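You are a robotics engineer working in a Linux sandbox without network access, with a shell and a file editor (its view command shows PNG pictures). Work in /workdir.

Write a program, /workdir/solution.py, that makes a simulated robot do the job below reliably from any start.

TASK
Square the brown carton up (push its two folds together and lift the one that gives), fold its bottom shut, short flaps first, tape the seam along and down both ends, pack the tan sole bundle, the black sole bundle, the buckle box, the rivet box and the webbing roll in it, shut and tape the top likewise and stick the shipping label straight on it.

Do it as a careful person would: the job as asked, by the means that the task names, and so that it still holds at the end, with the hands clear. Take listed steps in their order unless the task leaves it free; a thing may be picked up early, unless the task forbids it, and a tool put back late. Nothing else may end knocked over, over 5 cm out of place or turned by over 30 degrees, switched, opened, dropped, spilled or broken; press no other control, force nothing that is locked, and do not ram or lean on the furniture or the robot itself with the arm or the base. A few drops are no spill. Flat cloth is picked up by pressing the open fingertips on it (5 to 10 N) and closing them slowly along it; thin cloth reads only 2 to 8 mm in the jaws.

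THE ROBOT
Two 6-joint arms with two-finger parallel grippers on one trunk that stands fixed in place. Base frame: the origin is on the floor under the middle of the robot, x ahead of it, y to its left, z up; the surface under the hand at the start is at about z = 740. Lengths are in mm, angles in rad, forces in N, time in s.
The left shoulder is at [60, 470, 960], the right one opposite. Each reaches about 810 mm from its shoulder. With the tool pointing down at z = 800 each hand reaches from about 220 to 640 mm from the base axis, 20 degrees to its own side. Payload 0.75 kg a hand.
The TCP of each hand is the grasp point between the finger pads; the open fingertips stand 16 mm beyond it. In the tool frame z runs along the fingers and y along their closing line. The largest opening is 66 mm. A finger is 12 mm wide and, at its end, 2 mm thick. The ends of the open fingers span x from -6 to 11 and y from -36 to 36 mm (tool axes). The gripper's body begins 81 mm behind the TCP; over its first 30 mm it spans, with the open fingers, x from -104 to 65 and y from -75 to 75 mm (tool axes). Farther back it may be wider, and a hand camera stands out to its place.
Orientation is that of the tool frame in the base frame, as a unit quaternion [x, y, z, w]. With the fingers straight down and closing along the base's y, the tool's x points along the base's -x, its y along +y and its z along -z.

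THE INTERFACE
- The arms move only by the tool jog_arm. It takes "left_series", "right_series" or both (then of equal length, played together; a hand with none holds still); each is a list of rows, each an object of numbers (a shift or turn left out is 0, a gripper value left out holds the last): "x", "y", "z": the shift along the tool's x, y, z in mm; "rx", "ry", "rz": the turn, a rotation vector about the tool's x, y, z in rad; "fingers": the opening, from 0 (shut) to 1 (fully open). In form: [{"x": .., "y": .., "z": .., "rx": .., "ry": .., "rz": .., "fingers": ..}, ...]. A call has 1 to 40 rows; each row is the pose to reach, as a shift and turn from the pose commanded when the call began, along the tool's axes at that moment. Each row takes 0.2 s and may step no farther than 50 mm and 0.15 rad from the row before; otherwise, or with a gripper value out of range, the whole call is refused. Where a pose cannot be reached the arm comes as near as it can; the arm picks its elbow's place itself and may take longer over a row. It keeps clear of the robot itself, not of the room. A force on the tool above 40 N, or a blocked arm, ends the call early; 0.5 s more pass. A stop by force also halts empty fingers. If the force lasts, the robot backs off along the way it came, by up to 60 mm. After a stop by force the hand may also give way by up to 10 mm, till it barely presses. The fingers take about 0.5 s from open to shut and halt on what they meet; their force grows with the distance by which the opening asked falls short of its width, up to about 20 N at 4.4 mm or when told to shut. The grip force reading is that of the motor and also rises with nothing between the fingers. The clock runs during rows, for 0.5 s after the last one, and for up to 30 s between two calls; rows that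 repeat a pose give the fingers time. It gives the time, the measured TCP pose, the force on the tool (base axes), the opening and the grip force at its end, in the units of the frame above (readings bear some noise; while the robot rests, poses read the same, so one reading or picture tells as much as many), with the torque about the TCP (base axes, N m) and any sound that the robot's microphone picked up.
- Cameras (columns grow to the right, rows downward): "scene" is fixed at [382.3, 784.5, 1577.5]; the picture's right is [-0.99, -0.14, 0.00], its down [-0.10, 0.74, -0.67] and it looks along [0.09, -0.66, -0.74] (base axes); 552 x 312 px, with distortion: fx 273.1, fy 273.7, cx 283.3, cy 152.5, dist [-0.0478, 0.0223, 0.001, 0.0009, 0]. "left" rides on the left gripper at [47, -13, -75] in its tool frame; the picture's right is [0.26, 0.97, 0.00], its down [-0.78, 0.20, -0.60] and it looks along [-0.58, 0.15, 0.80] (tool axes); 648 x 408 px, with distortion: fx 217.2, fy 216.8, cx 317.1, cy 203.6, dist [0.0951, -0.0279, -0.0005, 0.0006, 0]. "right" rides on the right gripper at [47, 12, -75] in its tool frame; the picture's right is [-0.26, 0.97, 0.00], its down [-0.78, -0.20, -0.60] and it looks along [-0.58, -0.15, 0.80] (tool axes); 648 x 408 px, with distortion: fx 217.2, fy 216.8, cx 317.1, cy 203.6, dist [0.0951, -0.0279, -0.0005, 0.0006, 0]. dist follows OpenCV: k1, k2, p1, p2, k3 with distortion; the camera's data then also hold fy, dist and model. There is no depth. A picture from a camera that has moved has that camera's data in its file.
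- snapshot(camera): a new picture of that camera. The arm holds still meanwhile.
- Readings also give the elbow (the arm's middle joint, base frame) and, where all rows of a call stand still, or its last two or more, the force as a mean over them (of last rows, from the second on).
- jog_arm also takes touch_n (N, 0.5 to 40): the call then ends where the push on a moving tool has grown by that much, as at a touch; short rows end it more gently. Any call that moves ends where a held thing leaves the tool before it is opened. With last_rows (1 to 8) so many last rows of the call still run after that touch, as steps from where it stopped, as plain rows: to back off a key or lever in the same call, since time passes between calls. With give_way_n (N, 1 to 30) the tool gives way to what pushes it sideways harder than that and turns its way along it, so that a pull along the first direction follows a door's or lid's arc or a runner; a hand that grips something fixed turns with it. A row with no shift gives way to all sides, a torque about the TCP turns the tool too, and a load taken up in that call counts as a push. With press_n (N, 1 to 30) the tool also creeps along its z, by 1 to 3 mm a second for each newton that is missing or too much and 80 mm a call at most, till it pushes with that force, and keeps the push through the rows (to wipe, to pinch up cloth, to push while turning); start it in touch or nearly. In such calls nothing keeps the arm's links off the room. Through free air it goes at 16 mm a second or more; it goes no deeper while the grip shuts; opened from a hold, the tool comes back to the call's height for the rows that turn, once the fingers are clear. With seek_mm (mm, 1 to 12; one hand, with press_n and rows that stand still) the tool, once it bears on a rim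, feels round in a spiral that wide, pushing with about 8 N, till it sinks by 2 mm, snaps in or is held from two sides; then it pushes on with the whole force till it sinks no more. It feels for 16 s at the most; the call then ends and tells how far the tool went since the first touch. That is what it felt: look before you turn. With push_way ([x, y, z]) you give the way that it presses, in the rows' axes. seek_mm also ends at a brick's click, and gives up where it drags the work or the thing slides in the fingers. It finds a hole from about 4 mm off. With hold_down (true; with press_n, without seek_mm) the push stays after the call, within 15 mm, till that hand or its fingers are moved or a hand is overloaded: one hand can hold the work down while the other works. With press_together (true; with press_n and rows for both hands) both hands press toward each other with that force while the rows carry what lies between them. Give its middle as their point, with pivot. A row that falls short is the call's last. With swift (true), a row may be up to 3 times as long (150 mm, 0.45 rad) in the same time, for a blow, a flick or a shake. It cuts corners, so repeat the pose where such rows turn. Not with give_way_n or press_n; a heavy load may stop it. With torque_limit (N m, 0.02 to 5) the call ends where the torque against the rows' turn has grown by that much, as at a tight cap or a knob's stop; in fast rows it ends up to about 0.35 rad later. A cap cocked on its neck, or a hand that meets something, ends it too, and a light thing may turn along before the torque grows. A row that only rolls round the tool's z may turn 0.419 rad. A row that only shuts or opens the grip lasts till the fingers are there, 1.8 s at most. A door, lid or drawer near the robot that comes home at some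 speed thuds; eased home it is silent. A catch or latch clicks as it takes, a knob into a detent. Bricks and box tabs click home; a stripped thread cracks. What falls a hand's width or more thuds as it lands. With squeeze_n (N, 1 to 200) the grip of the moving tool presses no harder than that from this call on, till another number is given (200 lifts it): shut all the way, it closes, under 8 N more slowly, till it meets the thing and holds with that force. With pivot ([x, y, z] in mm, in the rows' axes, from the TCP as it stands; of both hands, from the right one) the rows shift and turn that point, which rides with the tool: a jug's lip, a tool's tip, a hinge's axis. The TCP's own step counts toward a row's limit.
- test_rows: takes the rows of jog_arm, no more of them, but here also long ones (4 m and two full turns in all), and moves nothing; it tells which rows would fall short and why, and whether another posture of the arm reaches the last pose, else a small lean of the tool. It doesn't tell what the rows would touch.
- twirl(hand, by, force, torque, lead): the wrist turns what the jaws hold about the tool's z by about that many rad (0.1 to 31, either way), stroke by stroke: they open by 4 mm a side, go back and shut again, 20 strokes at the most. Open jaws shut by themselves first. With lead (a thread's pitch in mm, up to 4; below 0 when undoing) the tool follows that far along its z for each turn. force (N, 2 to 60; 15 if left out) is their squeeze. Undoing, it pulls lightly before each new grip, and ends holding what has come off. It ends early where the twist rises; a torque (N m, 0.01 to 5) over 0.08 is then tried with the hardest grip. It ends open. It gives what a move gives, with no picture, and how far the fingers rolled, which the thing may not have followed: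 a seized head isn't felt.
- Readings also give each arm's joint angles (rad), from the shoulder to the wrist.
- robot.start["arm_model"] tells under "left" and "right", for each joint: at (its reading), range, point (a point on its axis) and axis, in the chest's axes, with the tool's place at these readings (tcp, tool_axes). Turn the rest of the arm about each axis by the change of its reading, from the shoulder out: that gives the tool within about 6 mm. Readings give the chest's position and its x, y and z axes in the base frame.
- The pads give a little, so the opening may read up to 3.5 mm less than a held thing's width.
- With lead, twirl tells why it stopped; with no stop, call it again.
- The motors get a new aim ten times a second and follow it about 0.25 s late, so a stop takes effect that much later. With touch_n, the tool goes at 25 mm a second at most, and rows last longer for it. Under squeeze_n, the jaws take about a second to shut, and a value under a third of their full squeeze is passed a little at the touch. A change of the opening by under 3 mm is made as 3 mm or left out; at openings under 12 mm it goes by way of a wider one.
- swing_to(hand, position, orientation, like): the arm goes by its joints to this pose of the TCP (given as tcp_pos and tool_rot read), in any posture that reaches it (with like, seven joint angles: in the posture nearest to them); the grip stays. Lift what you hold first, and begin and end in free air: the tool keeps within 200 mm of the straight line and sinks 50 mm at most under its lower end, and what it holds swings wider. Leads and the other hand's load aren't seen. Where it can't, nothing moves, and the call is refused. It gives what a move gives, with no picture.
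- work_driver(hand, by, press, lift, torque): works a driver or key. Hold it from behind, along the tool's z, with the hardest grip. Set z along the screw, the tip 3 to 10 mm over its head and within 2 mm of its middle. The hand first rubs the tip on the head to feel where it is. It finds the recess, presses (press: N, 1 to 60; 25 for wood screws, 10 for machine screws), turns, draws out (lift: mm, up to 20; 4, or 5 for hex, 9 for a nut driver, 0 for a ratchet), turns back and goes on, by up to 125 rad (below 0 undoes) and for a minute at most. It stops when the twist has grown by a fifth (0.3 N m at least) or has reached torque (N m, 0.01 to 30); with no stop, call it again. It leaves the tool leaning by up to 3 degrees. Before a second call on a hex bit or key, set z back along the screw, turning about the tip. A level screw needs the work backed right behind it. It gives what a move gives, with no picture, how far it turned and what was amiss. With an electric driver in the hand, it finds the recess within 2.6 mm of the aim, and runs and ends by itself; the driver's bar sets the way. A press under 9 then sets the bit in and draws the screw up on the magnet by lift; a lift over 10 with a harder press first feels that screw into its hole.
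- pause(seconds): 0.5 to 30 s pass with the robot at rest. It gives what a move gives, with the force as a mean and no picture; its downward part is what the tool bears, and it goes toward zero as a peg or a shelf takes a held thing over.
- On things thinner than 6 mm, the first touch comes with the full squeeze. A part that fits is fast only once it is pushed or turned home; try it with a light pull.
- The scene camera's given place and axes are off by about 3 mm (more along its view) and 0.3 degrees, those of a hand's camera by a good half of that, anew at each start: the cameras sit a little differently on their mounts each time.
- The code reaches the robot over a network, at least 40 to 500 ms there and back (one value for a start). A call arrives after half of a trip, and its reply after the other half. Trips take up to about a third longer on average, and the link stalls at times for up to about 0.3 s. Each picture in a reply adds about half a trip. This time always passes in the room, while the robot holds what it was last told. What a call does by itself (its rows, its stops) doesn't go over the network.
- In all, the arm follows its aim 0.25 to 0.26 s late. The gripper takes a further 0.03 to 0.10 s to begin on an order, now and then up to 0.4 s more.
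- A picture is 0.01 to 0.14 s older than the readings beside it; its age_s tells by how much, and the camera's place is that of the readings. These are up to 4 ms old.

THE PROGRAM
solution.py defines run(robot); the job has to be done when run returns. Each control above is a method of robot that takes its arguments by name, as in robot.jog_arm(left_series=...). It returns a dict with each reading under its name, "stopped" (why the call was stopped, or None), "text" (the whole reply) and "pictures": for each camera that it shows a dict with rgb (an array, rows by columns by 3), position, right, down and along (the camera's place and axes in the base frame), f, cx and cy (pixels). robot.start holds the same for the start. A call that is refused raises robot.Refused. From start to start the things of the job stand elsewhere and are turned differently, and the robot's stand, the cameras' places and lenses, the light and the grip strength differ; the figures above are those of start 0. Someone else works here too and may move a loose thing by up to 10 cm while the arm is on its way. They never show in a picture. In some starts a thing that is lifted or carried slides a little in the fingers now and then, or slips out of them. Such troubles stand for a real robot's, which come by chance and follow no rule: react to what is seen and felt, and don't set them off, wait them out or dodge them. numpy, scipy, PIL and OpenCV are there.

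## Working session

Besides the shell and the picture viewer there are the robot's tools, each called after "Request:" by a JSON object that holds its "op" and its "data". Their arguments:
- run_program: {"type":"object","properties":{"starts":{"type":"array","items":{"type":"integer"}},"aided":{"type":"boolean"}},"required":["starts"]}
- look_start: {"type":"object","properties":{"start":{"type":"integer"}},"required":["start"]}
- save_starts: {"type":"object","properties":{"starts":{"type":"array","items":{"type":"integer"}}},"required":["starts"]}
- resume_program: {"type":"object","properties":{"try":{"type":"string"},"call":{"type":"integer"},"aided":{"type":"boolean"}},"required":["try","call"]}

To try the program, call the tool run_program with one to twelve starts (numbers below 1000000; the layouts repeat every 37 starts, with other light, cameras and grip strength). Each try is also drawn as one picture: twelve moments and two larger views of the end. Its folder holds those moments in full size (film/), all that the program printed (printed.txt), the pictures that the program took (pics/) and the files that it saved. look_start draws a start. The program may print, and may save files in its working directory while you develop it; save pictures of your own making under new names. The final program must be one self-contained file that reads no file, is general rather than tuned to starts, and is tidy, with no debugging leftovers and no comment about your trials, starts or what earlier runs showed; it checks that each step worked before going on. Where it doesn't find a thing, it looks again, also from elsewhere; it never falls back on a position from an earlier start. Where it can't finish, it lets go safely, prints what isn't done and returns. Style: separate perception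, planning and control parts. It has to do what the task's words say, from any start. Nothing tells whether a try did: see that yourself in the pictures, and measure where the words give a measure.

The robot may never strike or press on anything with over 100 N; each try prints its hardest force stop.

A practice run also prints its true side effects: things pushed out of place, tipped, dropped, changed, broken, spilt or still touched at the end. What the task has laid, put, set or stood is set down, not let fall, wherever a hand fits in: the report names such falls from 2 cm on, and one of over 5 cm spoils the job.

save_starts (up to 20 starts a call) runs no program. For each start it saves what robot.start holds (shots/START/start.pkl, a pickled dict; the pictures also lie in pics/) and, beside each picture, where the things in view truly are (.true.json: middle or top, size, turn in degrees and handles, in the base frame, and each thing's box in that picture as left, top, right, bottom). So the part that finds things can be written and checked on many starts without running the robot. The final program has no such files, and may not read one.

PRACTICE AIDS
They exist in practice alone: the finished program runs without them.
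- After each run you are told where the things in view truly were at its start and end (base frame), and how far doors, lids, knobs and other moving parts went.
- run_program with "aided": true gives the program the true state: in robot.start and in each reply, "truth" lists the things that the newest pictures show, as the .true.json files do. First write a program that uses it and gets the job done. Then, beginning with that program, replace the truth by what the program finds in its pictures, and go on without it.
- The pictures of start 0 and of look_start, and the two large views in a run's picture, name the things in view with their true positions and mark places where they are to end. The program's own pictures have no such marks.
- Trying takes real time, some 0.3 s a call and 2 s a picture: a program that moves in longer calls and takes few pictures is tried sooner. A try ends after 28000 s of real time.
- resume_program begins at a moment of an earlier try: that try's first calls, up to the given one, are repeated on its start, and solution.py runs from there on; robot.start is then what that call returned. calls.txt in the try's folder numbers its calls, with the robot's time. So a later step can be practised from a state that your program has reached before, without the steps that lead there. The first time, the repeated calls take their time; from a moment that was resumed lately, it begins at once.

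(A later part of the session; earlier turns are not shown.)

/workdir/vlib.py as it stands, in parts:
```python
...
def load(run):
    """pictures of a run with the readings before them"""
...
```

```bash
cd /workdir; cat src/kin.py src/control.py
```

```text
import numpy as np
import cv2
from scipy.optimize import least_squares
from scipy.spatial.transform import Rotation

# ======================================================================
# Geometry.  Poses are 4 x 4 matrices in mm; angles are degrees, except joint angles.
# ======================================================================

SIDE = {'left': 1.0, 'right': -1.0}
UPPER_ARM, FOREARM, HAND, ELBOW_OFFSET, REACH = 305.8, 300.0, 199.7, 0.1965, 596.0
TIP = 16.0
JOINT_RANGE = np.array([[-3.054, 3.054], [-1.815, 1.221], [0.035, 3.106],
                        [-3.054, 3.054], [-1.832, 2.199], [-3.054, 3.054]])


class Trouble(Exception):
    """A step cannot be carried out or did not work."""


def vec(*values):
    return np.array(values, float)


def unit(v):
    return np.asarray(v, float) / np.linalg.norm(v)


def cos(degrees):
    return np.cos(np.radians(degrees))


def sin(degrees):
    return np.sin(np.radians(degrees))


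def wrap(angle, period=360.0):
    return (angle + period / 2) % period - period / 2


def shift(x=0.0, y=0.0, z=0.0):
    T = np.eye(4)
    T[:3, 3] = x, y, z
    return T


def spin(axis, degrees):
    T = np.eye(4)
    a, b = (axis + 1) % 3, (axis + 2) % 3
    T[a, a] = T[b, b] = cos(degrees)
    T[b, a] = sin(degrees)
    T[a, b] = -T[b, a]
    return T


def rx(degrees):
    return spin(0, degrees)


def ry(degrees):
    return spin(1, degrees)


def rz(degrees):
    return spin(2, degrees)


def frame(R, p):
    T = np.eye(4)
    T[:3, :3], T[:3, 3] = R, p
    return T


def inv(T):
    return frame(T[:3, :3].T, -T[:3, :3].T @ T[:3, 3])


def place(T, points):
    return np.asarray(points, float) @ T[:3, :3].T + T[:3, 3]


def nudge(six):
    """The pose for a shift and a rotation vector."""
    return frame(cv2.Rodrigues(np.array(six[3:], float))[0], six[:3])


def as_six(T):
    return np.r_[T[:3, 3], Rotation.from_matrix(T[:3, :3]).as_rotvec()]


def heading(T):
    return float(np.degrees(np.arctan2(T[1, 0], T[0, 0])))


def tool(point, fingers, camera, back=TIP):
    """The tool pose with the fingertips at a point, pointing along `fingers`, camera side towards `camera`."""
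    z = unit(fingers)
    x = unit(np.asarray(camera, float) - z * np.dot(camera, z))
    return frame(np.column_stack([x, np.cross(z, x), z]), np.asarray(point, float) - back * z)


def tip_of(T):
    return T[:3, 3] + TIP * T[:3, 2]


def shoulder(side):
    return vec(60.0, 470.0 * SIDE[side], 960.0)


def chain(side, q):
    """Frames of the upper arm, forearm, rolled forearm and tool for six joint angles."""
    s, d = -SIDE[side], np.degrees(q)
    upper = shift(*shoulder(side)) @ rz(s * d[0]) @ ry(d[1] + np.degrees(ELBOW_OFFSET))
    fore = upper @ shift(z=UPPER_ARM) @ ry(d[2] - np.degrees(ELBOW_OFFSET))
    wrist = fore @ shift(z=FOREARM) @ rz(s * d[3])
    return upper, fore, wrist, wrist @ ry(d[4]) @ rz(s * d[5]) @ shift(z=HAND)


def forward(side, q):
    return chain(side, q)[3]


def inverse(side, T):
    """Both wrist solutions (elbow up) for a tool pose; none when it is out of reach."""
    s = -SIDE[side]
    w = T[:3, 3] - T[:3, 2] * HAND - shoulder(side)
    reach = np.linalg.norm(w)
    if not 120 < reach < REACH:
        return []
    c = (reach ** 2 - UPPER_ARM ** 2 - FOREARM ** 2) / (2 * UPPER_ARM * FOREARM)
    bend = np.arccos(c)
    upper = np.arctan2(np.hypot(w[0], w[1]), w[2]) - np.arctan2(FOREARM * np.sin(bend), UPPER_ARM + FOREARM * c)
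    waist = np.arctan2(w[1], w[0])
    M = (rz(np.degrees(waist)) @ ry(np.degrees(upper + bend))).T @ frame(T[:3, :3], 0)
    pitch = np.arccos(np.clip(M[2, 2], -1, 1))
    return [vec(s * waist, upper - ELBOW_OFFSET, bend + ELBOW_OFFSET, s * np.arctan2(k * M[1, 2], k * M[0, 2]),
                k * pitch, s * np.arctan2(k * M[2, 1], -k * M[2, 0])) for k in (1, -1)]


def nearest_posture(side, T, q):
    """The joint angles for a pose that follow on from q without a jump, or None."""
    found = [q + wrap(a - q, 2 * np.pi) for a in inverse(side, T)]
    return min(found, key=lambda a: np.abs(a - q).sum()) if found else None


def joint_margin(q):
    return float(min((q - JOINT_RANGE[:, 0]).min(), (JOINT_RANGE[:, 1] - q).min()))


def joint_axes(side, q):
    """Axis and a point of each joint, the link frames, for six joint angles."""
    upper, fore, wrist, hand = links = chain(side, q)
    s = -SIDE[side]
    axes = np.array([vec(0, 0, s), upper[:3, 1], upper[:3, 1], s * fore[:3, 2], wrist[:3, 1], s * hand[:3, 2]])
    return axes, np.array([T[:3, 3] for T in (upper, upper, fore, wrist, wrist, wrist)]), links


def gravity_levers(side, q):
    """For each joint, the gravity torque of a unit lever along the upper arm, forearm, tool z and tool x."""
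    axes, _, (upper, fore, _, hand) = joint_axes(side, q)
    along = np.array([upper[:3, 2], fore[:3, 2], hand[:3, 2], hand[:3, 0]])
    levers = axes @ np.cross(along, vec(0, 0, -1)).T
    levers[2:, 0] = levers[3:, 1] = 0
    return levers


def between(A, B, share, about=TIP):
    """A pose part of the way from A to B, with the point `about` mm beyond the TCP going straight."""
    A, B = A @ shift(z=about), B @ shift(z=about)
    return A @ nudge(as_six(inv(A) @ B) * share) @ shift(z=-about)


# ======================================================================
# Control: soft arms made to follow poses
# ======================================================================

FRICTION_BAND = vec(0.005, 0.010, 0.008, 0.003, 0.0023, 0.005)
SAG = np.array([[0, 0, 0, 0], [0.0165, 0.010, 0.0024, 0], [0, 0.0098, 0.0022, 0],
                [0, 0, 0.009, 0], [0, 0, 0.005, 0], [0, 0, 0, 0]])
COMPLIANCE = vec(0.0105, 0.0035, 0.003, 0.022, 0.0125, 0.012)
ROW_TIME, ROW_SHIFT, ROW_TURN = 0.2, 32.0, 0.10


class Arm:
    """One arm: turns wanted tool poses into commands that allow for sag and joint friction."""

    def __init__(self, side, reading):
        self.side = side
        self.offset = np.zeros(6)
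        self.bias = np.zeros(6)
        self.way = np.zeros(6)
        self.push = np.zeros(3)
        self.push_at = vec(0, 0, TIP)
        self.weight, self.weight_at = 0.0, np.zeros(3)
        self.read(reading)
        self.rejoin()

    def read(self, reading):
        self.q = np.delete(reading[self.side + '_joint angles'], 2)
        self.force = np.array(reading[self.side + '_wrist_force'])
        self.width = reading[self.side + '_grip_width']

    def sag(self, q):
        """How far the joints yield to gravity, to the load and to the push that the hand is to give."""
        axes, points, links = joint_axes(self.side, q)
        torque = (np.cross(axes, place(links[3], self.push_at) - points) @ self.push
                  + np.cross(axes, place(links[3], self.weight_at) - points)[:, 2] * self.weight) / 1000
        return (SAG * gravity_levers(self.side, q)).sum(1) - COMPLIANCE * torque

    @property
    def pose(self):
        """Where the tool is believed to be."""
        return forward(self.side, self.q + self.offset)

    @property
    def lag(self):
        """How far the fingertips are from where they were sent."""
        return tip_of(self.pose) - tip_of(self.goal)

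    def rejoin(self, commanded_here=False):
        """Take the present place as the goal, as after a stop."""
        self.goal, self.q_goal = self.pose, self.q.copy()
        self.command = forward(self.side, self.q if commanded_here else self.aim(self.q))
        self.push = np.zeros(3)

    def aim(self, q):
        """The joint command that brings the readings to q."""
        return q - self.sag(q) + FRICTION_BAND * self.way + self.bias

    def postures(self, poses):
        """The joint readings to aim for along a list of poses."""
        q, found = self.q_goal + self.offset, []
        for T in poses:
            after = nearest_posture(self.side, T, q)
            if after is None or joint_margin(after) < 0.03 or np.abs(after - q).max() > 0.9:
                raise Trouble(f'the {self.side} arm cannot reach {np.round(T[:3, 3])}')
            q = after
            found.append(q - self.offset)
        return found

    def rows(self, poses, pushes, fingers):
        start, rows = inv(self.command), []
        for T, q, self.push in zip(poses, self.postures(poses), pushes):
            self.way = np.clip(self.way + (q - self.q_goal) / 0.0015, -1, 1)
            self.goal, self.q_goal = T, q
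            self.command = forward(self.side, self.aim(q))
            rows.append(dict(zip(('x', 'y', 'z', 'rx', 'ry', 'rz'), as_six(start @ self.command).tolist())))
            if fingers is not None:
                rows[-1]['fingers'] = float(np.clip(fingers / 66.0, 0, 1))
        return rows

    def correct(self, offset):
        """From now on take the joints to stand this much beyond their readings."""
        self.offset = offset
        self.goal = forward(self.side, self.q_goal + offset)

    def learn(self, gain):
        """Fold the error left after a move through free air into later commands."""
        self.bias += gain * np.clip(self.q_goal - self.q, -0.05, 0.05)


class Rig:
    """Both arms and the cameras."""

    def __init__(self, robot):
        self.robot = robot
        self.arms = {side: Arm(side, robot.start) for side in SIDE}
        self.eyes = Eyes(self.arms)
        self.reply = robot.start

    def take(self, reply):
        self.reply = reply
        for arm in self.arms.values():
            arm.read(reply)

    def look(self, camera):
        return self.eyes.view(camera, self.robot.snapshot(camera=camera)['pictures'][camera])

    def play(self, tracks, fingers=None, push=None, **options):
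        """Run equally long lists of poses, one row each.  Returns why it stopped early, or None.

        `push` gives, for a hand, the force that it is to exert by the last row, or one for each row."""
        fingers = fingers if isinstance(fingers, dict) else dict.fromkeys(tracks, fingers)
        pushes = {}
        for side, track in tracks.items():
            arm = self.arms[side]
            arm.postures(track)
            wanted = np.array((push or {}).get(side, arm.push), float)
            pushes[side] = wanted if wanted.ndim == 2 else np.linspace(arm.push, wanted, len(track) + 1)[1:]
        for first in range(0, len(next(iter(tracks.values()))), 40):
            series = {side + '_series': self.arms[side].rows(track[first:first + 40], pushes[side][first:],
                                                              fingers.get(side))
                      for side, track in tracks.items()}
            self.take(self.robot.jog_arm(**series, **options))
            stopped = self.reply['stopped'] or ('short of its goal' if 'out of reach' in self.reply['text'] else None)
            if stopped:
                for side in tracks:
                    self.arms[side].rejoin('now the measured one' in self.reply['text'])
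                return stopped
        return None

    def move(self, left=None, right=None, speed=160.0, free=False, fingers=None, rows=1, **options):
        """Go through waypoints with one hand or both in step; `free` says that nothing is touched at the end."""
        ways = {side: way if isinstance(way, list) else [way]
                for side, way in (('left', left), ('right', right)) if way is not None}
        count = max(len(way) for way in ways.values())
        ways = {side: [self.arms[side].goal] + way + way[-1:] * (count - len(way)) for side, way in ways.items()}
        step = min(ROW_SHIFT, speed * ROW_TIME)
        turn = min(ROW_TURN, step / 100)
        tracks = {side: [] for side in ways}
        for k in range(count):
            gaps = [as_six(inv(way[k]) @ way[k + 1]) for way in ways.values()]
            n = max(rows, *(int(np.ceil(max(np.linalg.norm(g[:3]) / step, np.linalg.norm(g[3:]) / turn))) for g in gaps))
            for side, way in ways.items():
                tracks[side] += [between(way[k], way[k + 1], i / n) for i in range(1, n + 1)]
        stopped = self.play(tracks, fingers, **options)
        if free and not stopped:
            for side in ways:
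                self.arms[side].learn(0.7)
        return stopped

    def go(self, side, way, **options):
        return self.move(**{side: way}, **options)

    def settle(self, *sides):
        """Work off the remaining error of hands that hang free."""
        for _ in range(3):
            late = [side for side in sides if np.linalg.norm(self.arms[side].lag) > 1.5]
            if not late:
                break
            self.move(**{side: self.arms[side].goal for side in late}, free=True)

    def rehearse(self, starts, ends, tolerance=1.0, speed=25.0):
        """Repeat a short approach through free air, correcting it each time, until it ends at the right height."""
        for _ in range(5):
            self.move(**{side: [starts[side], ends[side]] for side in ends}, speed=speed)
            if all(abs(self.arms[side].lag[2]) < tolerance for side in ends):
                break
            for side in ends:
                self.arms[side].learn(0.9)

    def grip(self, side, width, rows=3, **options):
        self.play({side: [self.arms[side].goal] * rows}, width, **options)
        return self.arms[side].width

    def swing(self, side, T, flipped=False):
        """Go by the joints to a pose in free air, in the chosen wrist posture."""
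        arm, found = self.arms[side], inverse(side, T)
        if not found or joint_margin(found[flipped]) < 0.03:
            raise Trouble(f'the {side} arm cannot reach {np.round(T[:3, 3])}')
        q = found[flipped] - arm.offset
        arm.way = np.sign(q - arm.q)
        aim = q - arm.sag(q) + FRICTION_BAND * arm.way
        command = forward(side, aim)
        self.take(self.robot.swing_to(hand=side, position=command[:3, 3].tolist(), like=np.insert(aim, 2, 0).tolist(),
                                      orientation=Rotation.from_matrix(command[:3, :3]).as_quat().tolist()))
        arm.goal, arm.q_goal, arm.command, arm.bias = T, q, command, np.zeros(6)
        arm.learn(0.7)
```

```bash
cd /workdir; cat src/plan.py src/job.py; echo ------; cat exp.py
```

```text
# ======================================================================
# Planning: clearances and hand poses
# ======================================================================

def skin(solid, spacing):
    """Points on the edges and diagonals of a convex solid."""
    pairs = [(a, b) for a in range(len(solid)) for b in range(a)]
    return np.concatenate([np.linspace(solid[a], solid[b], int(np.linalg.norm(solid[a] - solid[b]) / spacing) + 2)
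                           for a, b in pairs])


def thinned(points, cell):
    return points[np.unique(np.round(points / cell), axis=0, return_index=True)[1]]


FINGER_SKIN = thinned(skin(finger_solids(np.eye(4), 0)[0], 4.0), 5.0)
BODY_SKIN = thinned(np.concatenate([skin(solid, 9.0) for solid in hand_solids(np.eye(4), 0)[2:]]), 10.0)


def hand_points(T, width, tips=0.0):
    """Points all over a hand, leaving out the last `tips` mm of the fingers."""
    finger = FINGER_SKIN[FINGER_SKIN[:, 2] <= TIP - tips] + vec(0, width / 2, 0)
    return place(T, np.concatenate([finger, finger * vec(1, -1, 1), BODY_SKIN]))


def gap(points, boxes):
    """The least distance from some points to some boxes; below zero inside."""
    least = np.inf
    for box in boxes:
        edges = box[[4, 2, 1]] - box[0]
        size = np.linalg.norm(edges, axis=1)
        beyond = np.abs((points - box.mean(axis=0)) @ (edges / size[:, None]).T) - size / 2
        least = min(least, (np.linalg.norm(np.maximum(beyond, 0), axis=1) + np.minimum(beyond.max(axis=1), 0)).min())
    return least


def hook(side, point, tilt, swivel=0.0, lean=0.0, width=66.0):
    """In the carton's frame: the hand whose outer finger lays its pad's edge against the fold on that side."""
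    s = SIDE[side]
    T = rx(-s * lean) @ rz(s * swivel) @ tool((0, 0, 0), (0, -s * sin(tilt), -cos(tilt)), (-1, 0, 0))
    return shift(*point) @ T @ shift(y=-s * width / 2)


def opening_stage(C, shear, heights, slide, back_off=-1.5):
    """Both hooks for a tube opened to `shear`, slid to the right by `slide` times its shrinking, and the diagonal."""
    y = -slide * WIDTH * (1 - cos(shear))
    swivel, lean = np.interp(shear, (10, 16), (0, -90)), np.interp(shear, (12, 40, 90), (0, 5, 50))
    left = hook('left', (-10, y + LENGTH / 2 + CARD * sin(shear) - 6 * sin(swivel) * cos(lean) + back_off,
                         heights[0] + 4 * sin(lean)), 15, swivel, lean)
    right = hook('right', (-10, y - LENGTH / 2 - WIDTH * cos(shear) - back_off,
                           heights[1] + WIDTH * (sin(shear) - sin(2)) - np.interp(shear, (20, 70), (0, 10))),
                 np.interp(shear, (20, 70), (15, 25)))
    return C @ left, C @ right, C[:3, :3] @ unit((0, LENGTH + WIDTH * cos(shear), -WIDTH * sin(shear)))


def touch_down(rig, sides, depth):
    """Lower the hands until they rest on something; returns the fingertip heights there."""
    start = {s: rig.arms[s].goal for s in sides}
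    found, gone = {}, 0.0
    while len(found) < len(sides) and gone < depth:
        gone += 3.0
        rig.move(**{s: shift(z=-gone) @ start[s] for s in sides if s not in found}, speed=20)
        for s in sides:
            if s not in found and rig.arms[s].lag[2] > 3.0:
                found[s] = tip_of(rig.arms[s].pose)[2]
    return found


SURVEY = [(400, 110, 950, 20, -90, -30), (500, 110, 890, 20, -30, -30), (400, 110, 890, 0, -120, 90),
          (350, 230, 890, 40, 0, 0), (500, 350, 950, 40, -30, 120), (350, 350, 890, 40, -150, 30), (380, 400, 1060, 0, 0, 0)]


def leaning(side, x, y, z, tilt=0.0, towards=0.0, yaw=0.0):
    """A pose of the left hand, or its mirror image for the right one; at yaw 0 the camera is on the robot's side."""
    s = SIDE[side]
    return tool((x, s * y, z), (sin(tilt) * cos(towards), s * sin(tilt) * sin(towards), -cos(tilt)), (-cos(yaw), -s * sin(yaw), 0))


def survey(rig):
    views = [rig.eyes.view(camera, picture) for camera, picture in rig.robot.start['pictures'].items()]
    for left, right in zip((6, 0, 1, 2, 3, 4, 5), (6, 3, 4, 5, 0, 1, 2)):
        rig.move(leaning('left', *SURVEY[left]), leaning('right', *SURVEY[right]), free=True, fingers=66)
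        views += [rig.look(camera) for camera in ('left', 'right', 'scene')[:3 if left in (6, 2) else 2]]
    offsets, boards, edge, flat, tally = rig.eyes.calibrate(views)
    for side, arm in rig.arms.items():
        arm.correct(offsets[side])
    return boards, edge, flat, tally


def open_tube(rig, C, slide):
    """Push the two folds together and lift the right one until the tube is open."""
    left, right = rig.arms['left'], rig.arms['right']

    def span():
        return np.linalg.norm(place(left.pose, (0, 33, TIP)) - place(right.pose, (0, -33, TIP)))

    def follow(shears, forces, speed, rows=2):
        for shear, force in zip(shears, forces):
            L, R, way = opening_stage(C, shear, heights, slide)
            if rig.move(L, R, speed=speed, rows=rows, push={'left': -force * way * (1, 1, 0), 'right': force * way}):
                raise Trouble('the carton blocks the hands')

    for heights in ((2, 8.5), (1.5, 10), (1, 7), (3, 8.5)):
        ready, near = (opening_stage(C, 2, heights, slide, back_off)[:2] for back_off in (13, 5))
        rig.move(*[[shift(z=h) @ T for h in (90, 16)] for T in ready], fingers=66, free=True)
        rig.rehearse({side: shift(z=3) @ T for side, T in zip(SIDE, ready)}, dict(zip(SIDE, near)))
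        rig.move(*opening_stage(C, 2, heights, slide)[:2], speed=12)
        follow((2,), (8,), 10, rows=5)
        flat = span()
        if abs(flat - LENGTH - WIDTH) < 8:
            follow((4, 6, 10, 13, 16, 23, 30), (12, 16, 18, 18, 17, 16, 15), 40)
            print('span', flat, span(), ang())
            if flat - 25 < span() < flat - 3:
                break
            follow((16, 10, 2), (12, 10, 4), 40)
        rig.move(*[[T, shift(z=30) @ T] for T in near], speed=40, push={'left': (0, 0, 0), 'right': (0, 0, 0)})
    else:
        raise Trouble('neither fold gives')
    follow((45, 60, 72, 82), (15, 14, 12, 10), 60)
    print('max', ang())
    return heights
------
RESUME=('033_start1','open')
def main():
    C=tcarton(); C=level(*C[:2,3],heading(C)); a=ang(); mid=tube_middle(a)
    u=vec(cos(25),sin(25),0)
    G=tool((-130.5+42,mid[1],5.25+160*sin(a)),u,(sin(25),-cos(25),0))
    g.move(leaning('left',350,300,1000),shift(z=60)@R.goal,free=True)
    pre=C@G@shift(z=-60)
    g.move(right=[shift(z=130)@pre,pre],fingers=40,free=True); g.settle('right'); show('right'); g.look('right')
    g.move(right=C@G,speed=60,free=True); g.settle('right'); print(g.grip('right',0,rows=5)); show('right'); box()
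    M=shift(*mid); A=C@M; B=standing(430,10,40,a)@M; H=inv(M)@G
    up=shift(z=190+740-A[2,3])@A
    way=[up@H]+[frame((rz(-50*k)@A@ry(97*k))[:3,:3],up[:3,3]*(1-k)+k*(B[:3,3]+(0,0,45)))@H for k in (.25,.5,.75,1)]
    for T in way:
        g.move(right=T,speed=120,free=True); T=tcarton(); print(spy.n,'axis',T[:3,0].round(2),place(T,mid).round(),ang(),R.width)
    box(); g.look('scene')
    g.move(right=shift(z=-40)@R.goal,speed=50); T=tcarton(); print('axis',T[:3,0].round(2),place(T,mid).round()); box()
    g.move(right=B@H,speed=30); T=tcarton(); print('axis',T[:3,0].round(2),place(T,mid).round()); box(); show('right')
    g.grip('right',30); g.move(right=R.goal@shift(z=-70),free=True); g.look('scene'); T=tcarton(); print('axis',T[:3,0].round(2),place(T,mid).round(),T[:3,1]); box(); mark('stood')
```

```bash
cd /workdir; cat src/percept.py; cat runs/033_start1/solution.py | sed -n '/^RESUME=(/,$p'
```

```text
# ======================================================================
# Perception: box models fitted to outlines in the pictures
# ======================================================================

TABLE_Z = 740.0
TABLE_COLOUR = vec(134, 172, 139)
CELL = 5.0
GRID = np.dstack(np.meshgrid(np.arange(100, 900, CELL), np.arange(-760, 760, CELL), indexing='ij'))
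WORK_AREA = (np.abs(GRID[..., 0] - 490) < 240) & (np.abs(GRID[..., 1]) < 620)
CUBE = np.array([[x, y, z] for x in (0, 1) for y in (0, 1) for z in (0, 1)], float)
CUBE_EDGES = [(a, b) for a in range(8) for b in range(a) if np.abs(CUBE[a] - CUBE[b]).sum() == 1]


def block(T, low, high):
    """The eight corners of a box that spans from low to high in the frame T."""
    return place(T, np.asarray(low) + CUBE * (np.asarray(high) - np.asarray(low)))


def ramp(value, low, high):
    return np.clip((value - low) / (high - low), 0, 1)


def finger_solids(T, width):
    """The two fingers of a gripper at the tool pose T."""
    solids = []
    for sign in (1, -1):
        section = [(-6, 11, 0, 2, TIP), (-16, 22, 0, 24, -42), (-16, 30, 0, 28, -62), (-16, 30, 0, 28, -72)]
        solids.append(place(T, [(x, sign * (width / 2 + y), z)
                                for x0, x1, y0, y1, z in section for x in (x0, x1) for y in (y0, y1)]))
    return solids


def hand_solids(T, width):
    """Fingers, rail, both cameras and motor housing."""
    return finger_solids(T, width) + [block(T, (-25, -76, -112), (25, 76, -80)), block(T, (25, -35, -125), (66, 35, -72)),
                                      block(T, (-105, -30, -152), (-25, 30, -92)), block(T, (-32, -38, -205), (32, 38, -112))]


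def limb_solids(side, q):
    upper, fore, wrist, _ = chain(side, q)
    return [block(upper, (-75, -50, -60), (45, 50, UPPER_ARM + 35)), block(fore, (-32, -48, -35), (32, 48, FOREARM + 30)),
            block(shift(*shoulder(side)), (-100, -100, -130), (100, 100, 0))]


class View:
    """A picture, its camera, and how strongly each pixel shows each colour."""

    def __init__(self, picture, balance=None):
        self.pose = frame(np.column_stack([picture[k] for k in ('right', 'down', 'along')]), picture['position'])
        self.lens = np.array([[picture['f'], 0, picture['cx']], [0, picture['fy'], picture['cy']], [0, 0, 1]])
        self.dist = np.array(picture['dist'], float)
        self.rgb = picture['rgb'].astype(np.float32)
        self.shape = self.rgb.shape[:2]
        self.hidden = np.zeros(self.shape, np.uint8)
        self.balance = self.table_balance() if balance is None else balance
        self.rgb *= self.balance.astype(np.float32)
        soft = np.log(cv2.GaussianBlur(self.rgb, (0, 0), 0.7) + 6)
        self.r, self.b, self.light = soft[..., 0] - soft[..., 1], soft[..., 2] - soft[..., 1], soft[..., 1]
        self.maps = {}

    def table_balance(self):
        """Channel gains that give the green table top its usual colour."""
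        colours = self.from_above(self.rgb)[0][WORK_AREA]
        red, green, blue = colours.T
        table = (green > 1.1 * red) & (green > 1.08 * blue) & (green < 1.5 * red) & (green > 60)
        return TABLE_COLOUR / np.median(colours[table], axis=0) if table.sum() > 200 else np.ones(3)

    def colour(self, name):
        if name not in self.maps:
            self.maps[name] = COLOURS[name](self.r, self.b, self.light).astype(np.float32)
        return self.maps[name]

    def project(self, points, pose=None):
        """Pixels of points, and which of them lie within the lens's field."""
        local = place(inv(self.pose if pose is None else pose), points)
        x, y = (local[:, :2] / np.maximum(local[:, 2:], 1.0)).T
        radius = np.hypot(x, y)
        ahead = (local[:, 2] > 5) & (radius < 1.85)
        r2 = np.minimum(radius, 1.85) ** 2
        k1, k2, p1, p2, k3 = self.dist
        gain = 1 + r2 * (k1 + r2 * (k2 + r2 * k3))
        u = x * gain + ahead * (2 * p1 * x * y + p2 * (r2 + 2 * x * x))
        v = y * gain + ahead * (p1 * (r2 + 2 * y * y) + 2 * p2 * x * y)
        return np.column_stack([u, v]) * self.lens.diagonal()[:2] + self.lens[:2, 2], ahead

    def rays(self, pixels):
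        flat = cv2.undistortPointsIter(np.array(pixels, float).reshape(-1, 1, 2), self.lens, self.dist, None, None,
                                       (cv2.TERM_CRITERIA_COUNT, 25, 0))[:, 0]
        return np.column_stack([flat, np.ones(len(flat))]) @ self.pose[:3, :3].T

    def at_height(self, pixels, z):
        rays = self.rays(pixels)
        return self.pose[:3, 3] + rays * ((z - self.pose[2, 3]) / np.minimum(rays[:, 2], -1e-3))[:, None]

    def sample(self, image, pixels, outside=0):
        """Interpolated image values at a two-dimensional array of pixels."""
        pixels = np.clip(pixels, -50, 2000).astype(np.float32)
        return cv2.remap(image, pixels[..., 0], pixels[..., 1], cv2.INTER_LINEAR, borderValue=outside)

    def from_above(self, image, z=TABLE_Z, grid=GRID):
        """An image resampled on a level grid, and where that grid is seen."""
        pixels, ahead = self.project(np.dstack([grid, np.full(grid.shape[:2], z)]).reshape(-1, 3))
        pixels = np.where(ahead[:, None], pixels, -50).reshape(grid.shape)
        return self.sample(image, pixels), self.sample(self.hidden, pixels, 1) == 0

    def paint(self, image, solid, value):
        """Fill the outline of a convex solid."""
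        pairs = CUBE_EDGES if len(solid) == 8 else [(a, b) for a in range(len(solid)) for b in range(a)]
        a, b = solid[np.array(pairs).T]
        points = (a + (b - a) * np.linspace(0, 1, 7)[:, None, None]).reshape(-1, 3)
        points = points[place(inv(self.pose), points)[:, 2] > 5]
        if len(points) > 2:
            pixels = np.clip(self.project(points)[0], -3000, 3000)
            cv2.fillConvexPoly(image, cv2.convexHull(np.round(pixels * 8).astype(np.int32)), value, shift=3)

    def hide(self, solids, margin=3):
        mask = np.zeros(self.shape, np.uint8)
        for solid in solids:
            self.paint(mask, solid, 1)
        self.hidden |= cv2.dilate(mask, np.ones((2 * margin + 1,) * 2, np.uint8))

    def outline(self, solids, spacing=7.0):
        """Points on the joint outline of some boxes, as weights of their corners, with outward normals."""
        corners = np.concatenate(solids)
        ends = np.array([(8 * k + a, 8 * k + b) for k in range(len(solids)) for a, b in CUBE_EDGES])
        pixels = np.clip(self.project(corners)[0], -200, 900)
        counts = np.clip(np.linalg.norm(pixels[ends[:, 0]] - pixels[ends[:, 1]], axis=1) // spacing, 0, 40).astype(int)
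        pairs = np.repeat(ends, counts, axis=0)
        if not len(pairs):
            return pairs, np.zeros(0), np.zeros((0, 2))
        share = np.concatenate([(np.arange(n) + 0.5) / n for n in counts if n])
        (here, ahead), (on, _) = (self.project(along_edges(corners, pairs, share + d)) for d in (0, 0.002))
        normal = (on - here)[:, ::-1] * [1, -1]
        normal /= np.linalg.norm(normal, axis=1, keepdims=True) + 1e-9
        covered = np.zeros(self.shape, np.uint8)
        for solid in solids:
            self.paint(covered, solid, 255)
        sides = self.sample(covered, here[:, None] + normal[:, None] * vec(-2, 2)[:, None]).astype(float)
        normal *= np.sign(sides[:, 0] - sides[:, 1])[:, None]
        keep = (ahead & (np.abs(sides[:, 0] - sides[:, 1]) > 200)
                & (self.sample(self.hidden, here[:, None], 1)[:, 0] == 0))
        outermost = keep.copy()
        for k in np.flatnonzero(keep):
            gap = (here[keep] - here[k])
            outward = gap @ normal[k]
            beside = np.abs(gap @ (normal[k, ::-1] * [1, -1])) < spacing
            outermost[k] = not np.any(beside & (outward > 0.05) & (outward < 4) & (normal[keep] @ normal[k] > 0.99)
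                                      & np.any(pairs[keep] != pairs[k], axis=1))
        return pairs[outermost], share[outermost], normal[outermost]

    def find_steps(self, colour, pixels, normal, reach):
        """Where the colour ends along each normal, and whether that step is clear."""
        side = max(3, min(int(reach) // 2, 8))
        steps = np.arange(-reach - side, reach + side + 1)
        line = pixels[:, None] + normal[:, None] * steps[:, None]
        seen = self.sample(self.hidden, line, 1) == 0
        level = np.cumsum(np.pad((self.sample(self.colour(colour), line) - 0.5) * seen, ((0, 0), (1, 0))), axis=1)
        cut = np.arange(side, len(steps) - side + 1)
        contrast = (2 * level[:, cut] - level[:, cut - side] - level[:, cut + side]) / side
        best = (contrast - 0.25 * ((steps[cut] - 0.5) / reach) ** 2).argmax(axis=1)
        rough = pixels + normal * (steps[cut][best] - 0.5)[:, None]
        strip = self.sample(self.rgb, rough[:, None] + normal[:, None] * np.arange(-3, 3.1, 0.5)[:, None])
        inner, outer = strip[:, :2].mean(axis=1), strip[:, -2:].mean(axis=1)
        step = inner - outer
        mix = np.einsum('nkc,nc->nk', strip[:, 2:-2] - outer[:, None], step) / ((step ** 2).sum(axis=1)[:, None] + 1)
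        fine = np.clip((np.clip(mix, -0.2, 1.2) - 0.5).sum(axis=1) * 0.5, -1.5, 1.5)
        return rough + normal * fine[:, None], contrast[np.arange(len(best)), best] > 0.6


COLOURS = {
    'card': lambda r, b, light: ramp(r - b, 0.16, 0.3) * ramp(r, -0.06, 0.03) * ramp(r, 0.55, 0.42),
    'board': lambda r, b, light: 1 - ramp(np.minimum(-r, -b), 0.04, 0.13),
    'table': lambda r, b, light: ramp(np.minimum(-r, -b), 0.04, 0.13),
}


def along_edges(corners, pairs, share):
    return corners[pairs[:, 0]] + (corners[pairs[:, 1]] - corners[pairs[:, 0]]) * share[:, None]


def fit(views, model, guess, spread, reaches, cameras=None):
    """Adjust parameters until the model's outlines lie on the colour steps in the views.

    `model(p)` lists (colour, boxes); `cameras(p)`, if given, lists the views' poses.  Returns the
    parameters and, for each view and part, how many outline points were looked at and how many agree."""
    guess = np.array(guess, float)
    p = guess.copy()
    for reach in reaches:
        parts, marks = model(p), []
        for v, view in enumerate(views):
            view.pose = cameras(p)[v] if cameras else view.pose
            for k, (colour, solids) in enumerate(parts):
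                pairs, share, normal = view.outline(solids)
                if len(pairs):
                    pixels = view.project(along_edges(np.concatenate(solids), pairs, share))[0]
                    found, clear = view.find_steps(colour, pixels, normal, reach)
                    marks.append((v, k, len(pairs), pairs[clear], share[clear], normal[clear], found[clear]))

        def misses(p):
            corners = [np.concatenate(solids) for _, solids in model(p)]
            poses = cameras(p) if cameras else [None] * len(views)
            return [((views[v].project(along_edges(corners[k], pairs, share), poses[v])[0] - found) * normal).sum(axis=1)
                    for v, k, _, pairs, share, normal, found in marks] + [np.zeros(0)]

        for _ in range(2):
            miss = np.concatenate(misses(p))
            slopes = np.column_stack([(np.concatenate(misses(p + d)) - miss) * 100 for d in np.diag(spread) / 100])
            move, scale = np.zeros(len(p)), max(0.7, reach / 6)
            for _ in range(8):
                weight = 0.2 / (1 + ((miss + slopes @ move) / scale) ** 2) ** 2 / scale ** 2
                move = -np.linalg.solve(slopes.T @ (slopes * weight[:, None]) + np.eye(len(p)),
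                                        slopes.T @ (weight * miss) + (p - guess) / spread)
            p = p + move * spread
    tally = np.zeros((len(views), len(parts), 2))
    for (v, k, count, *_), miss in zip(marks, misses(p)):
        tally[v, k] = count, (np.abs(miss) < 1.5).sum()
    for v, view in enumerate(views):
        view.pose = cameras(p)[v] if cameras else view.pose
    return p, tally


# The carton's frame: origin under the middle of its front wall's outside; x from the bottom to the top
# opening, y along that wall towards the fold it shares with the left wall, z into the tube.
CARD, LENGTH, WIDTH, HEIGHT, FLAP = 3.5, 220.0, 160.0, 101.0, 80.0


def carton_plates(shear, flaps=None):
    """Walls and flaps by name; shear is 90 for a square tube, a flap's angle is 90 when it is shut."""
    side = vec(0, -WIDTH * cos(shear), WIDTH * sin(shear))
    walls = {'front': (shift(y=-LENGTH / 2, z=CARD), LENGTH),
             'left': (shift(y=LENGTH / 2, z=CARD) @ rx(180 - shear), WIDTH),
             'back': (shift(*(side + vec(0, LENGTH / 2, CARD))) @ rx(180), LENGTH),
             'right': (shift(*(side + vec(0, -LENGTH / 2, CARD))) @ rx(-shear), WIDTH)}
    plates = {}
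    for name, (T, span) in walls.items():
        half = HEIGHT / 2 - (CARD if span == WIDTH else 0)
        plates[name] = block(T, (-half, 0, -CARD), (half, span, 0))
        for end, sign in (('bottom', -1), ('top', 1)):
            hinge = T @ shift(x=sign * half) @ ry(-sign * (flaps or {}).get((end, name), 0.0))
            plates[end, name] = block(hinge, (0, 2, -CARD), (sign * FLAP, span - 2, 0))
    return plates


def level(x, y, yaw, z=TABLE_Z):
    return shift(x, y, z) @ rz(yaw)


def evidence(views, colour, z=TABLE_Z, grid=GRID):
    """On a level grid: towards 1 where the views show the colour, towards -1 where not, 0 where unseen."""
    votes, count = np.zeros(grid.shape[:2]), np.zeros(grid.shape[:2])
    for view in views:
        value, seen = view.from_above(view.colour(colour), z, grid)
        votes += (2 * value - 1) * seen
        count += seen
    return (votes / (count + 0.3)).astype(np.float32)


def within(middle, size, grid=GRID):
    """The grid cells inside a rectangle."""
    local = (grid - middle[:2]) @ rz(middle[2])[:2, :2]
    return np.all(np.abs(local) < np.asarray(size) / 2, axis=-1)


def best_rectangle(votes, size, allowed=True, rim=20.0, yaws=range(-90, 90, 4), grid=GRID):
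    """The place (x, y, yaw) where a rectangle is best filled and its rim is not, and a score up to 1."""
    cell = grid[1, 0, 0] - grid[0, 0, 0]
    half = np.array(size) / 2
    span = np.ceil((np.linalg.norm(half) + rim) / cell)
    x, y = np.mgrid[-span:span + 1, -span:span + 1] * cell
    best = (-1.0, None)
    for yaw in yaws:
        beyond = np.maximum(np.abs(x * cos(yaw) + y * sin(yaw)) - half[0], np.abs(y * cos(yaw) - x * sin(yaw)) - half[1])
        inside, outside = beyond < 0, (beyond >= 0) & (beyond < rim)
        kernel = (inside / inside.sum() - outside / outside.sum()).astype(np.float32) / 2
        score = np.where(allowed, cv2.filter2D(votes, -1, kernel, borderType=cv2.BORDER_CONSTANT), -1)
        at = np.unravel_index(score.argmax(), score.shape)
        best = max(best, (float(score[at]), np.r_[grid[at], yaw]), key=lambda found: found[0])
    return best[1], best[0]


FLAT = carton_plates(2.0)
FLAT_SIZE = (HEIGHT + 2 * FLAP, LENGTH + WIDTH)
BOARD_SIZES = {'right': (300.0, 240.0), 'left': (340.0, 280.0)}


def flat_solids(middle):
    return [place(level(*middle) @ shift(y=WIDTH / 2), plate) for plate in FLAT.values()]


def board_solid(side, middle):
    half = np.array(BOARD_SIZES[side]) / 2
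    return block(level(*middle), (*-half, 0), (*half, 9))


def slot_depth(views, middle):
    """How dark the slots between the upper flaps are, if the flat carton lies this way round."""
    depths = []
    for sign in (1, -1):
        x, y = np.meshgrid(sign * np.arange(62, 120, 4.0), np.arange(16, 45, 1.0), indexing='ij')
        grid = place(level(*middle), np.dstack([x, y, 0 * x]))[..., :2]
        for view in views:
            light, seen = view.from_above(view.light, TABLE_Z + 12, grid)
            if seen.all():
                profile = light.mean(axis=0)
                depths.append(np.median(profile) - profile[8:-8].min())
    return np.mean(depths) if depths else 0.0


def right_way_round(views, middle):
    """The flat carton's middle and yaw, with the bottom flaps towards its -x."""
    x, y, yaw = middle
    return max((vec(x, y, wrap(yaw + turn)) for turn in (0, 180)), key=lambda way: slot_depth(views, way))


class Eyes:
    """Makes views out of pictures, allowing for the joints' and the cameras' errors."""

    JOINT_SPREAD = vec(0.35, 0.3, 0.35, 0.9, 1.3, 4.0)
    MOUNT_SPREAD = vec(1.6, 1.6, 1.6, 0.2, 0.2, 0.2)
    SCENE_SPREAD = vec(3.0, 3.0, 5.0, 0.35, 0.35, 0.35)

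    def __init__(self, arms):
        self.arms = arms
        self.mounts = {camera: np.zeros(6) for camera in ('left', 'right', 'scene')}
        self.balances = {}

    def view(self, camera, picture):
        view = View(picture, self.balances.get(camera))
        view.camera, view.read_pose = camera, view.pose
        view.joints = {side: arm.q.copy() for side, arm in self.arms.items()}
        for side, arm in self.arms.items():
            if side == camera:
                view.hide(finger_solids(forward(side, arm.q), arm.width))
        view.pose = self.true_pose(view, {side: arm.offset for side, arm in self.arms.items()}, self.mounts)
        for side, arm in self.arms.items():
            if side != camera:
                view.hide(hand_solids(arm.pose, arm.width) + limb_solids(side, arm.q))
        return view

    @staticmethod
    def true_pose(view, offsets, mounts):
        mount = mounts[view.camera]
        pose = view.read_pose @ nudge(np.r_[mount[:3], np.radians(mount[3:])])
        if view.camera in SIDE:
            q = view.joints[view.camera]
            pose = forward(view.camera, q + offsets[view.camera]) @ inv(forward(view.camera, q)) @ pose
        return pose

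    def wrist_rolls(self, views):
        """The roll error of each wrist that makes all views agree best about where the table shows."""
        offsets = {side: np.zeros(6) for side in SIDE}

        def votes(view):
            view.pose = self.true_pose(view, offsets, self.mounts)
            return evidence([view], 'table')[WORK_AREA]

        fixed = 2 * sum(votes(view) for view in views if view.camera == 'scene')
        for side in SIDE:
            def agreement(roll):
                offsets[side][5] = np.radians(roll)
                own = [votes(view) for view in views if view.camera == side]
                return np.sum((fixed + sum(own)) ** 2 - sum(v ** 2 for v in own))
            agreement(max(np.arange(-12, 12.1, 1.5), key=agreement))
        return offsets

    def calibrate(self, views):
        """Find the boards, the table's edge and the flat carton, and from them the errors of joints and cameras."""
        rolls = self.wrist_rolls(views)
        card, table = evidence(views, 'card', TABLE_Z + 10), evidence(views, 'table')
        middle, score = best_rectangle(card, FLAT_SIZE, WORK_AREA)
        if score < 0.45:
            raise Trouble('the flat carton is not to be seen')
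        table[within(middle, np.add(FLAT_SIZE, 16))] = 1
        boards = [best_rectangle(-table, size, WORK_AREA & (SIDE[side] * (GRID[..., 1] - middle[1]) > 150))[0]
                  for side, size in BOARD_SIZES.items()]
        rise = np.convolve(table[:, np.abs(GRID[0, :, 1]) < 550].mean(axis=1), vec(1, 1, 1, -1, -1, -1), 'same')
        edge = GRID[5 + rise[5:60].argmax(), 0, 0]
        middle = right_way_round(views, middle)

        def errors(p):
            return ({'left': np.radians(p[11:17]), 'right': np.radians(p[17:23])},
                    {'left': p[23:29], 'right': p[29:35], 'scene': p[35:41]})

        def model(p):
            return [('board', flat_solids(p[:3])), ('board', [board_solid('right', p[3:6])]),
                    ('board', [board_solid('left', p[6:9])]),
                    ('table', [block(level(p[9], 0, p[10]), (0, -500, -0.1), (12, 500, 0))])]

        guess = np.r_[middle, *boards, edge, 0, np.degrees(np.r_[rolls['left'], rolls['right']]), np.zeros(18)]
        spread = np.r_[[20, 20, 6] * 3, 20, 3, self.JOINT_SPREAD, self.JOINT_SPREAD,
                       self.MOUNT_SPREAD, self.MOUNT_SPREAD, self.SCENE_SPREAD]
        p, tally = fit(views, model, guess, spread, (20, 14, 8, 4, 3), lambda p: [self.true_pose(v, *errors(p)) for v in views])
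        for side in SIDE:
            looked, agreed = tally[[view.camera == side for view in views], :3].sum(axis=(0, 1))
            if agreed < max(120, 0.5 * looked):
                raise Trouble(f'the {side} camera does not agree with the other ones')
        offsets, self.mounts = errors(p)
        for camera in self.mounts:
            self.balances[camera] = np.median([view.balance for view in views if view.camera == camera], axis=0)
        return offsets, {'right': p[3:6], 'left': p[6:9]}, level(p[9], 0, p[10]), right_way_round(views, p[:3]), tally


def tube_middle(shear):
    return vec(0, -WIDTH / 2 * cos(shear), CARD + WIDTH / 2 * sin(shear))


def standing(x, y, yaw, shear=90.0, up='bottom'):
    """The carton's frame when it stands with that end up; yaw is the heading of its long walls."""
    height = HEIGHT / 2 + (FLAP if up == 'bottom' else CARD)
    return (level(x, y, yaw - 90, TABLE_Z + height) @ ry(90 if up == 'bottom' else -90) @ shift(*-tube_middle(shear)))
RESUME=('032_start1','held')
def main():
    C=S['C']@shift(y=-0.95*160*(1-cos(82))+9)
    def notch(a,dz=0,dy=0): return C@hook('right',(-10,-110-160*cos(a)+dy,3.5+160*sin(a)+dz),20)
    def at(a,v,h,left=None,**k):
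        g.move(left=left,right=notch(a),speed=50,rows=3,push={'right':(0,h,-v),'left':(0,0,0)},**k); show('right',tag=f'{a} ang {ang()} C {tcarton()[:3,3].round()}')
    L0=L.goal
    g.move(right=notch(88),rows=3,push={'right':(0,7,-20)}); show('left','right',tag=f'{ang()}')
    at(96,20,6,shift(y=30,z=5)@L0); at(106,16,4,shift(y=80,z=30)@L0); at(118,12,3,shift(y=130,z=90)@L0); at(134,11,2); spy.pause(seconds=5); print(ang())
    at(115,8,1); at(95,6,1); at(75,4,1); at(60,2,0); at(48,0,0)
    g.move(right=[notch(48,15,-10),notch(48,90,-10)],free=True); g.look('scene'); box(); mark('open')
```

```bash
cd /workdir; ls runs/034_start1 runs/034_start1/film | head -50; cat mock.py lg.py mont.py; python3 -c "
import json
for t in json.load(open('shots/1/pics/000_scene.true.json')) if True else []:
    print(t)
" 2>&1 | cut -c1-420
```

```text
runs/034_start1:
calls.txt
film
film.png
log.pkl
mark_stood.pkl
p000_scene.png
p060_right.png
p071_scene.png
p076_scene.png
pics
printed.txt
solution.py

runs/034_start1/film:
00_68s.png
01_76s.png
02_83s.png
03_89s.png
04_94s.png
05_105s.png
06_105s.png
07_111s.png
08_118s.png
09_123s.png
10_129s.png
11_130s.png
import sys,pickle,os,numpy as np
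sys.path.insert(0,'/workdir')
ns={}
exec(compile(open('/workdir/solution.py').read(),'/workdir/solution.py','exec'),ns); ns['MOCK']=True
from scipy.spatial.transform import Rotation
class M:
    class Refused(Exception): pass
    def __init__(s,start):
        s.start=pickle.load(open(f'/workdir/shots/{start}/start.pkl','rb'))
        import truthutil
        s.start['truth']=list(truthutil.things(start).values()); s.w={'left':66,'right':66}
    def adopt(s,g): s.start['truth']=list(ns['spy'].truth.values())
    def rep(s):
        r=dict(s.start); r['pictures']={}; r['text']='t:'
        for h,a in ns['g'].arms.items():
            r[h+'_joint angles']=list(np.insert(a.q_goal,2,0)); r[h+'_grip_width']=s.w[h]
        return r
    def jog_arm(s,**k):
        for h in s.w:
            prev=np.eye(4)
            for r in k.get(h+'_series',[]):
                T=ns['nudge'](np.array([r[a] for a in ('x','y','z','rx','ry','rz')])); d=ns['as_six'](ns['inv'](prev)@T); prev=T
                if np.linalg.norm(d[:3])>50 or np.linalg.norm(d[3:])>.15: print('ROW TOO LONG',d)
                if 'fingers' in r: s.w[h]=r['fingers']*66
        return s.rep()
    def swing_to(s,hand,position,orientation,like=None):
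        r=s.rep(); a=ns['g'].arms[hand]; q=np.delete(like,2); r[hand+'_joint angles']=list(np.insert(q+a.sag(q)-ns['FRICTION_BAND']*a.way,2,0)); return r
    def pause(s,seconds): return s.rep()
    def snapshot(s,camera): return dict(s.start,text='')
m=M(int(sys.argv[1]) if len(sys.argv)>1 else 0)
os.chdir('/tmp'); ns['run'](m)
"""lg.py run from to : print outer-finger tips, lags, forces per call"""
import sys,pickle,numpy as np
ns={}
exec(''.join(open(f'/workdir/src/{n}.py').read() for n in('kin','percept','plan')),ns); globals().update(ns)
np.set_printoptions(precision=1,suppress=True,linewidth=200)
L=pickle.load(open(f'/workdir/runs/{sys.argv[1]}/log.pkl','rb'))
for e in L:
    if not int(sys.argv[2])<=e['n']<=int(sys.argv[3]) or not e['arms']: continue
    r=e['reply']; out=f"{e['n']:3d} {e['name'][:5]} t{r.get('t',0):.0f}"
    for h,s in(('left',1),('right',-1)):
        a=e['arms'][h]; T=forward(h,np.delete(r[h+'_joint angles'],2)+a['offset']); k=s*33 if len(sys.argv)>4 else 0
        p=place(T,(0,k,16)); out+=f" | {p} lag{p-place(a['goal'],(0,k,16))} F{np.round(r[h+'_wrist_force']).astype(int)}"
    print(out,[t['now'] for t in r.get('truth',[]) if t['name'].endswith('wall')][:1])
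import sys,cv2,numpy as np,glob
# usage: mont.py out cols scale files...
out,cols,sc=sys.argv[1],int(sys.argv[2]),float(sys.argv[3])
ims=[]
for f in sys.argv[4:]:
    crop=None
    if '@' in f: f,c=f.split('@'); crop=[int(v) for v in c.split(',')]
    im=cv2.imread(f)
    if crop: im=im[crop[1]:crop[3],crop[0]:crop[2]]
    im=cv2.resize(im,None,fx=sc,fy=sc,interpolation=cv2.INTER_CUBIC if sc>1 else cv2.INTER_AREA)
    cv2.putText(im,f.split('/')[-1][:-4],(3,12),0,.45,(0,255,255),1)
    ims.append(im)
H=max(i.shape[0] for i in ims);W=max(i.shape[1] for i in ims)
rows=(len(ims)+cols-1)//cols
M=np.zeros((rows*H,cols*W,3),np.uint8)
for k,i in enumerate(ims): M[k//cols*H:k//cols*H+i.shape[0],k%cols*W:k%cols*W+i.shape[1]]=i
cv2.imwrite(out,M)
time_s
things
```

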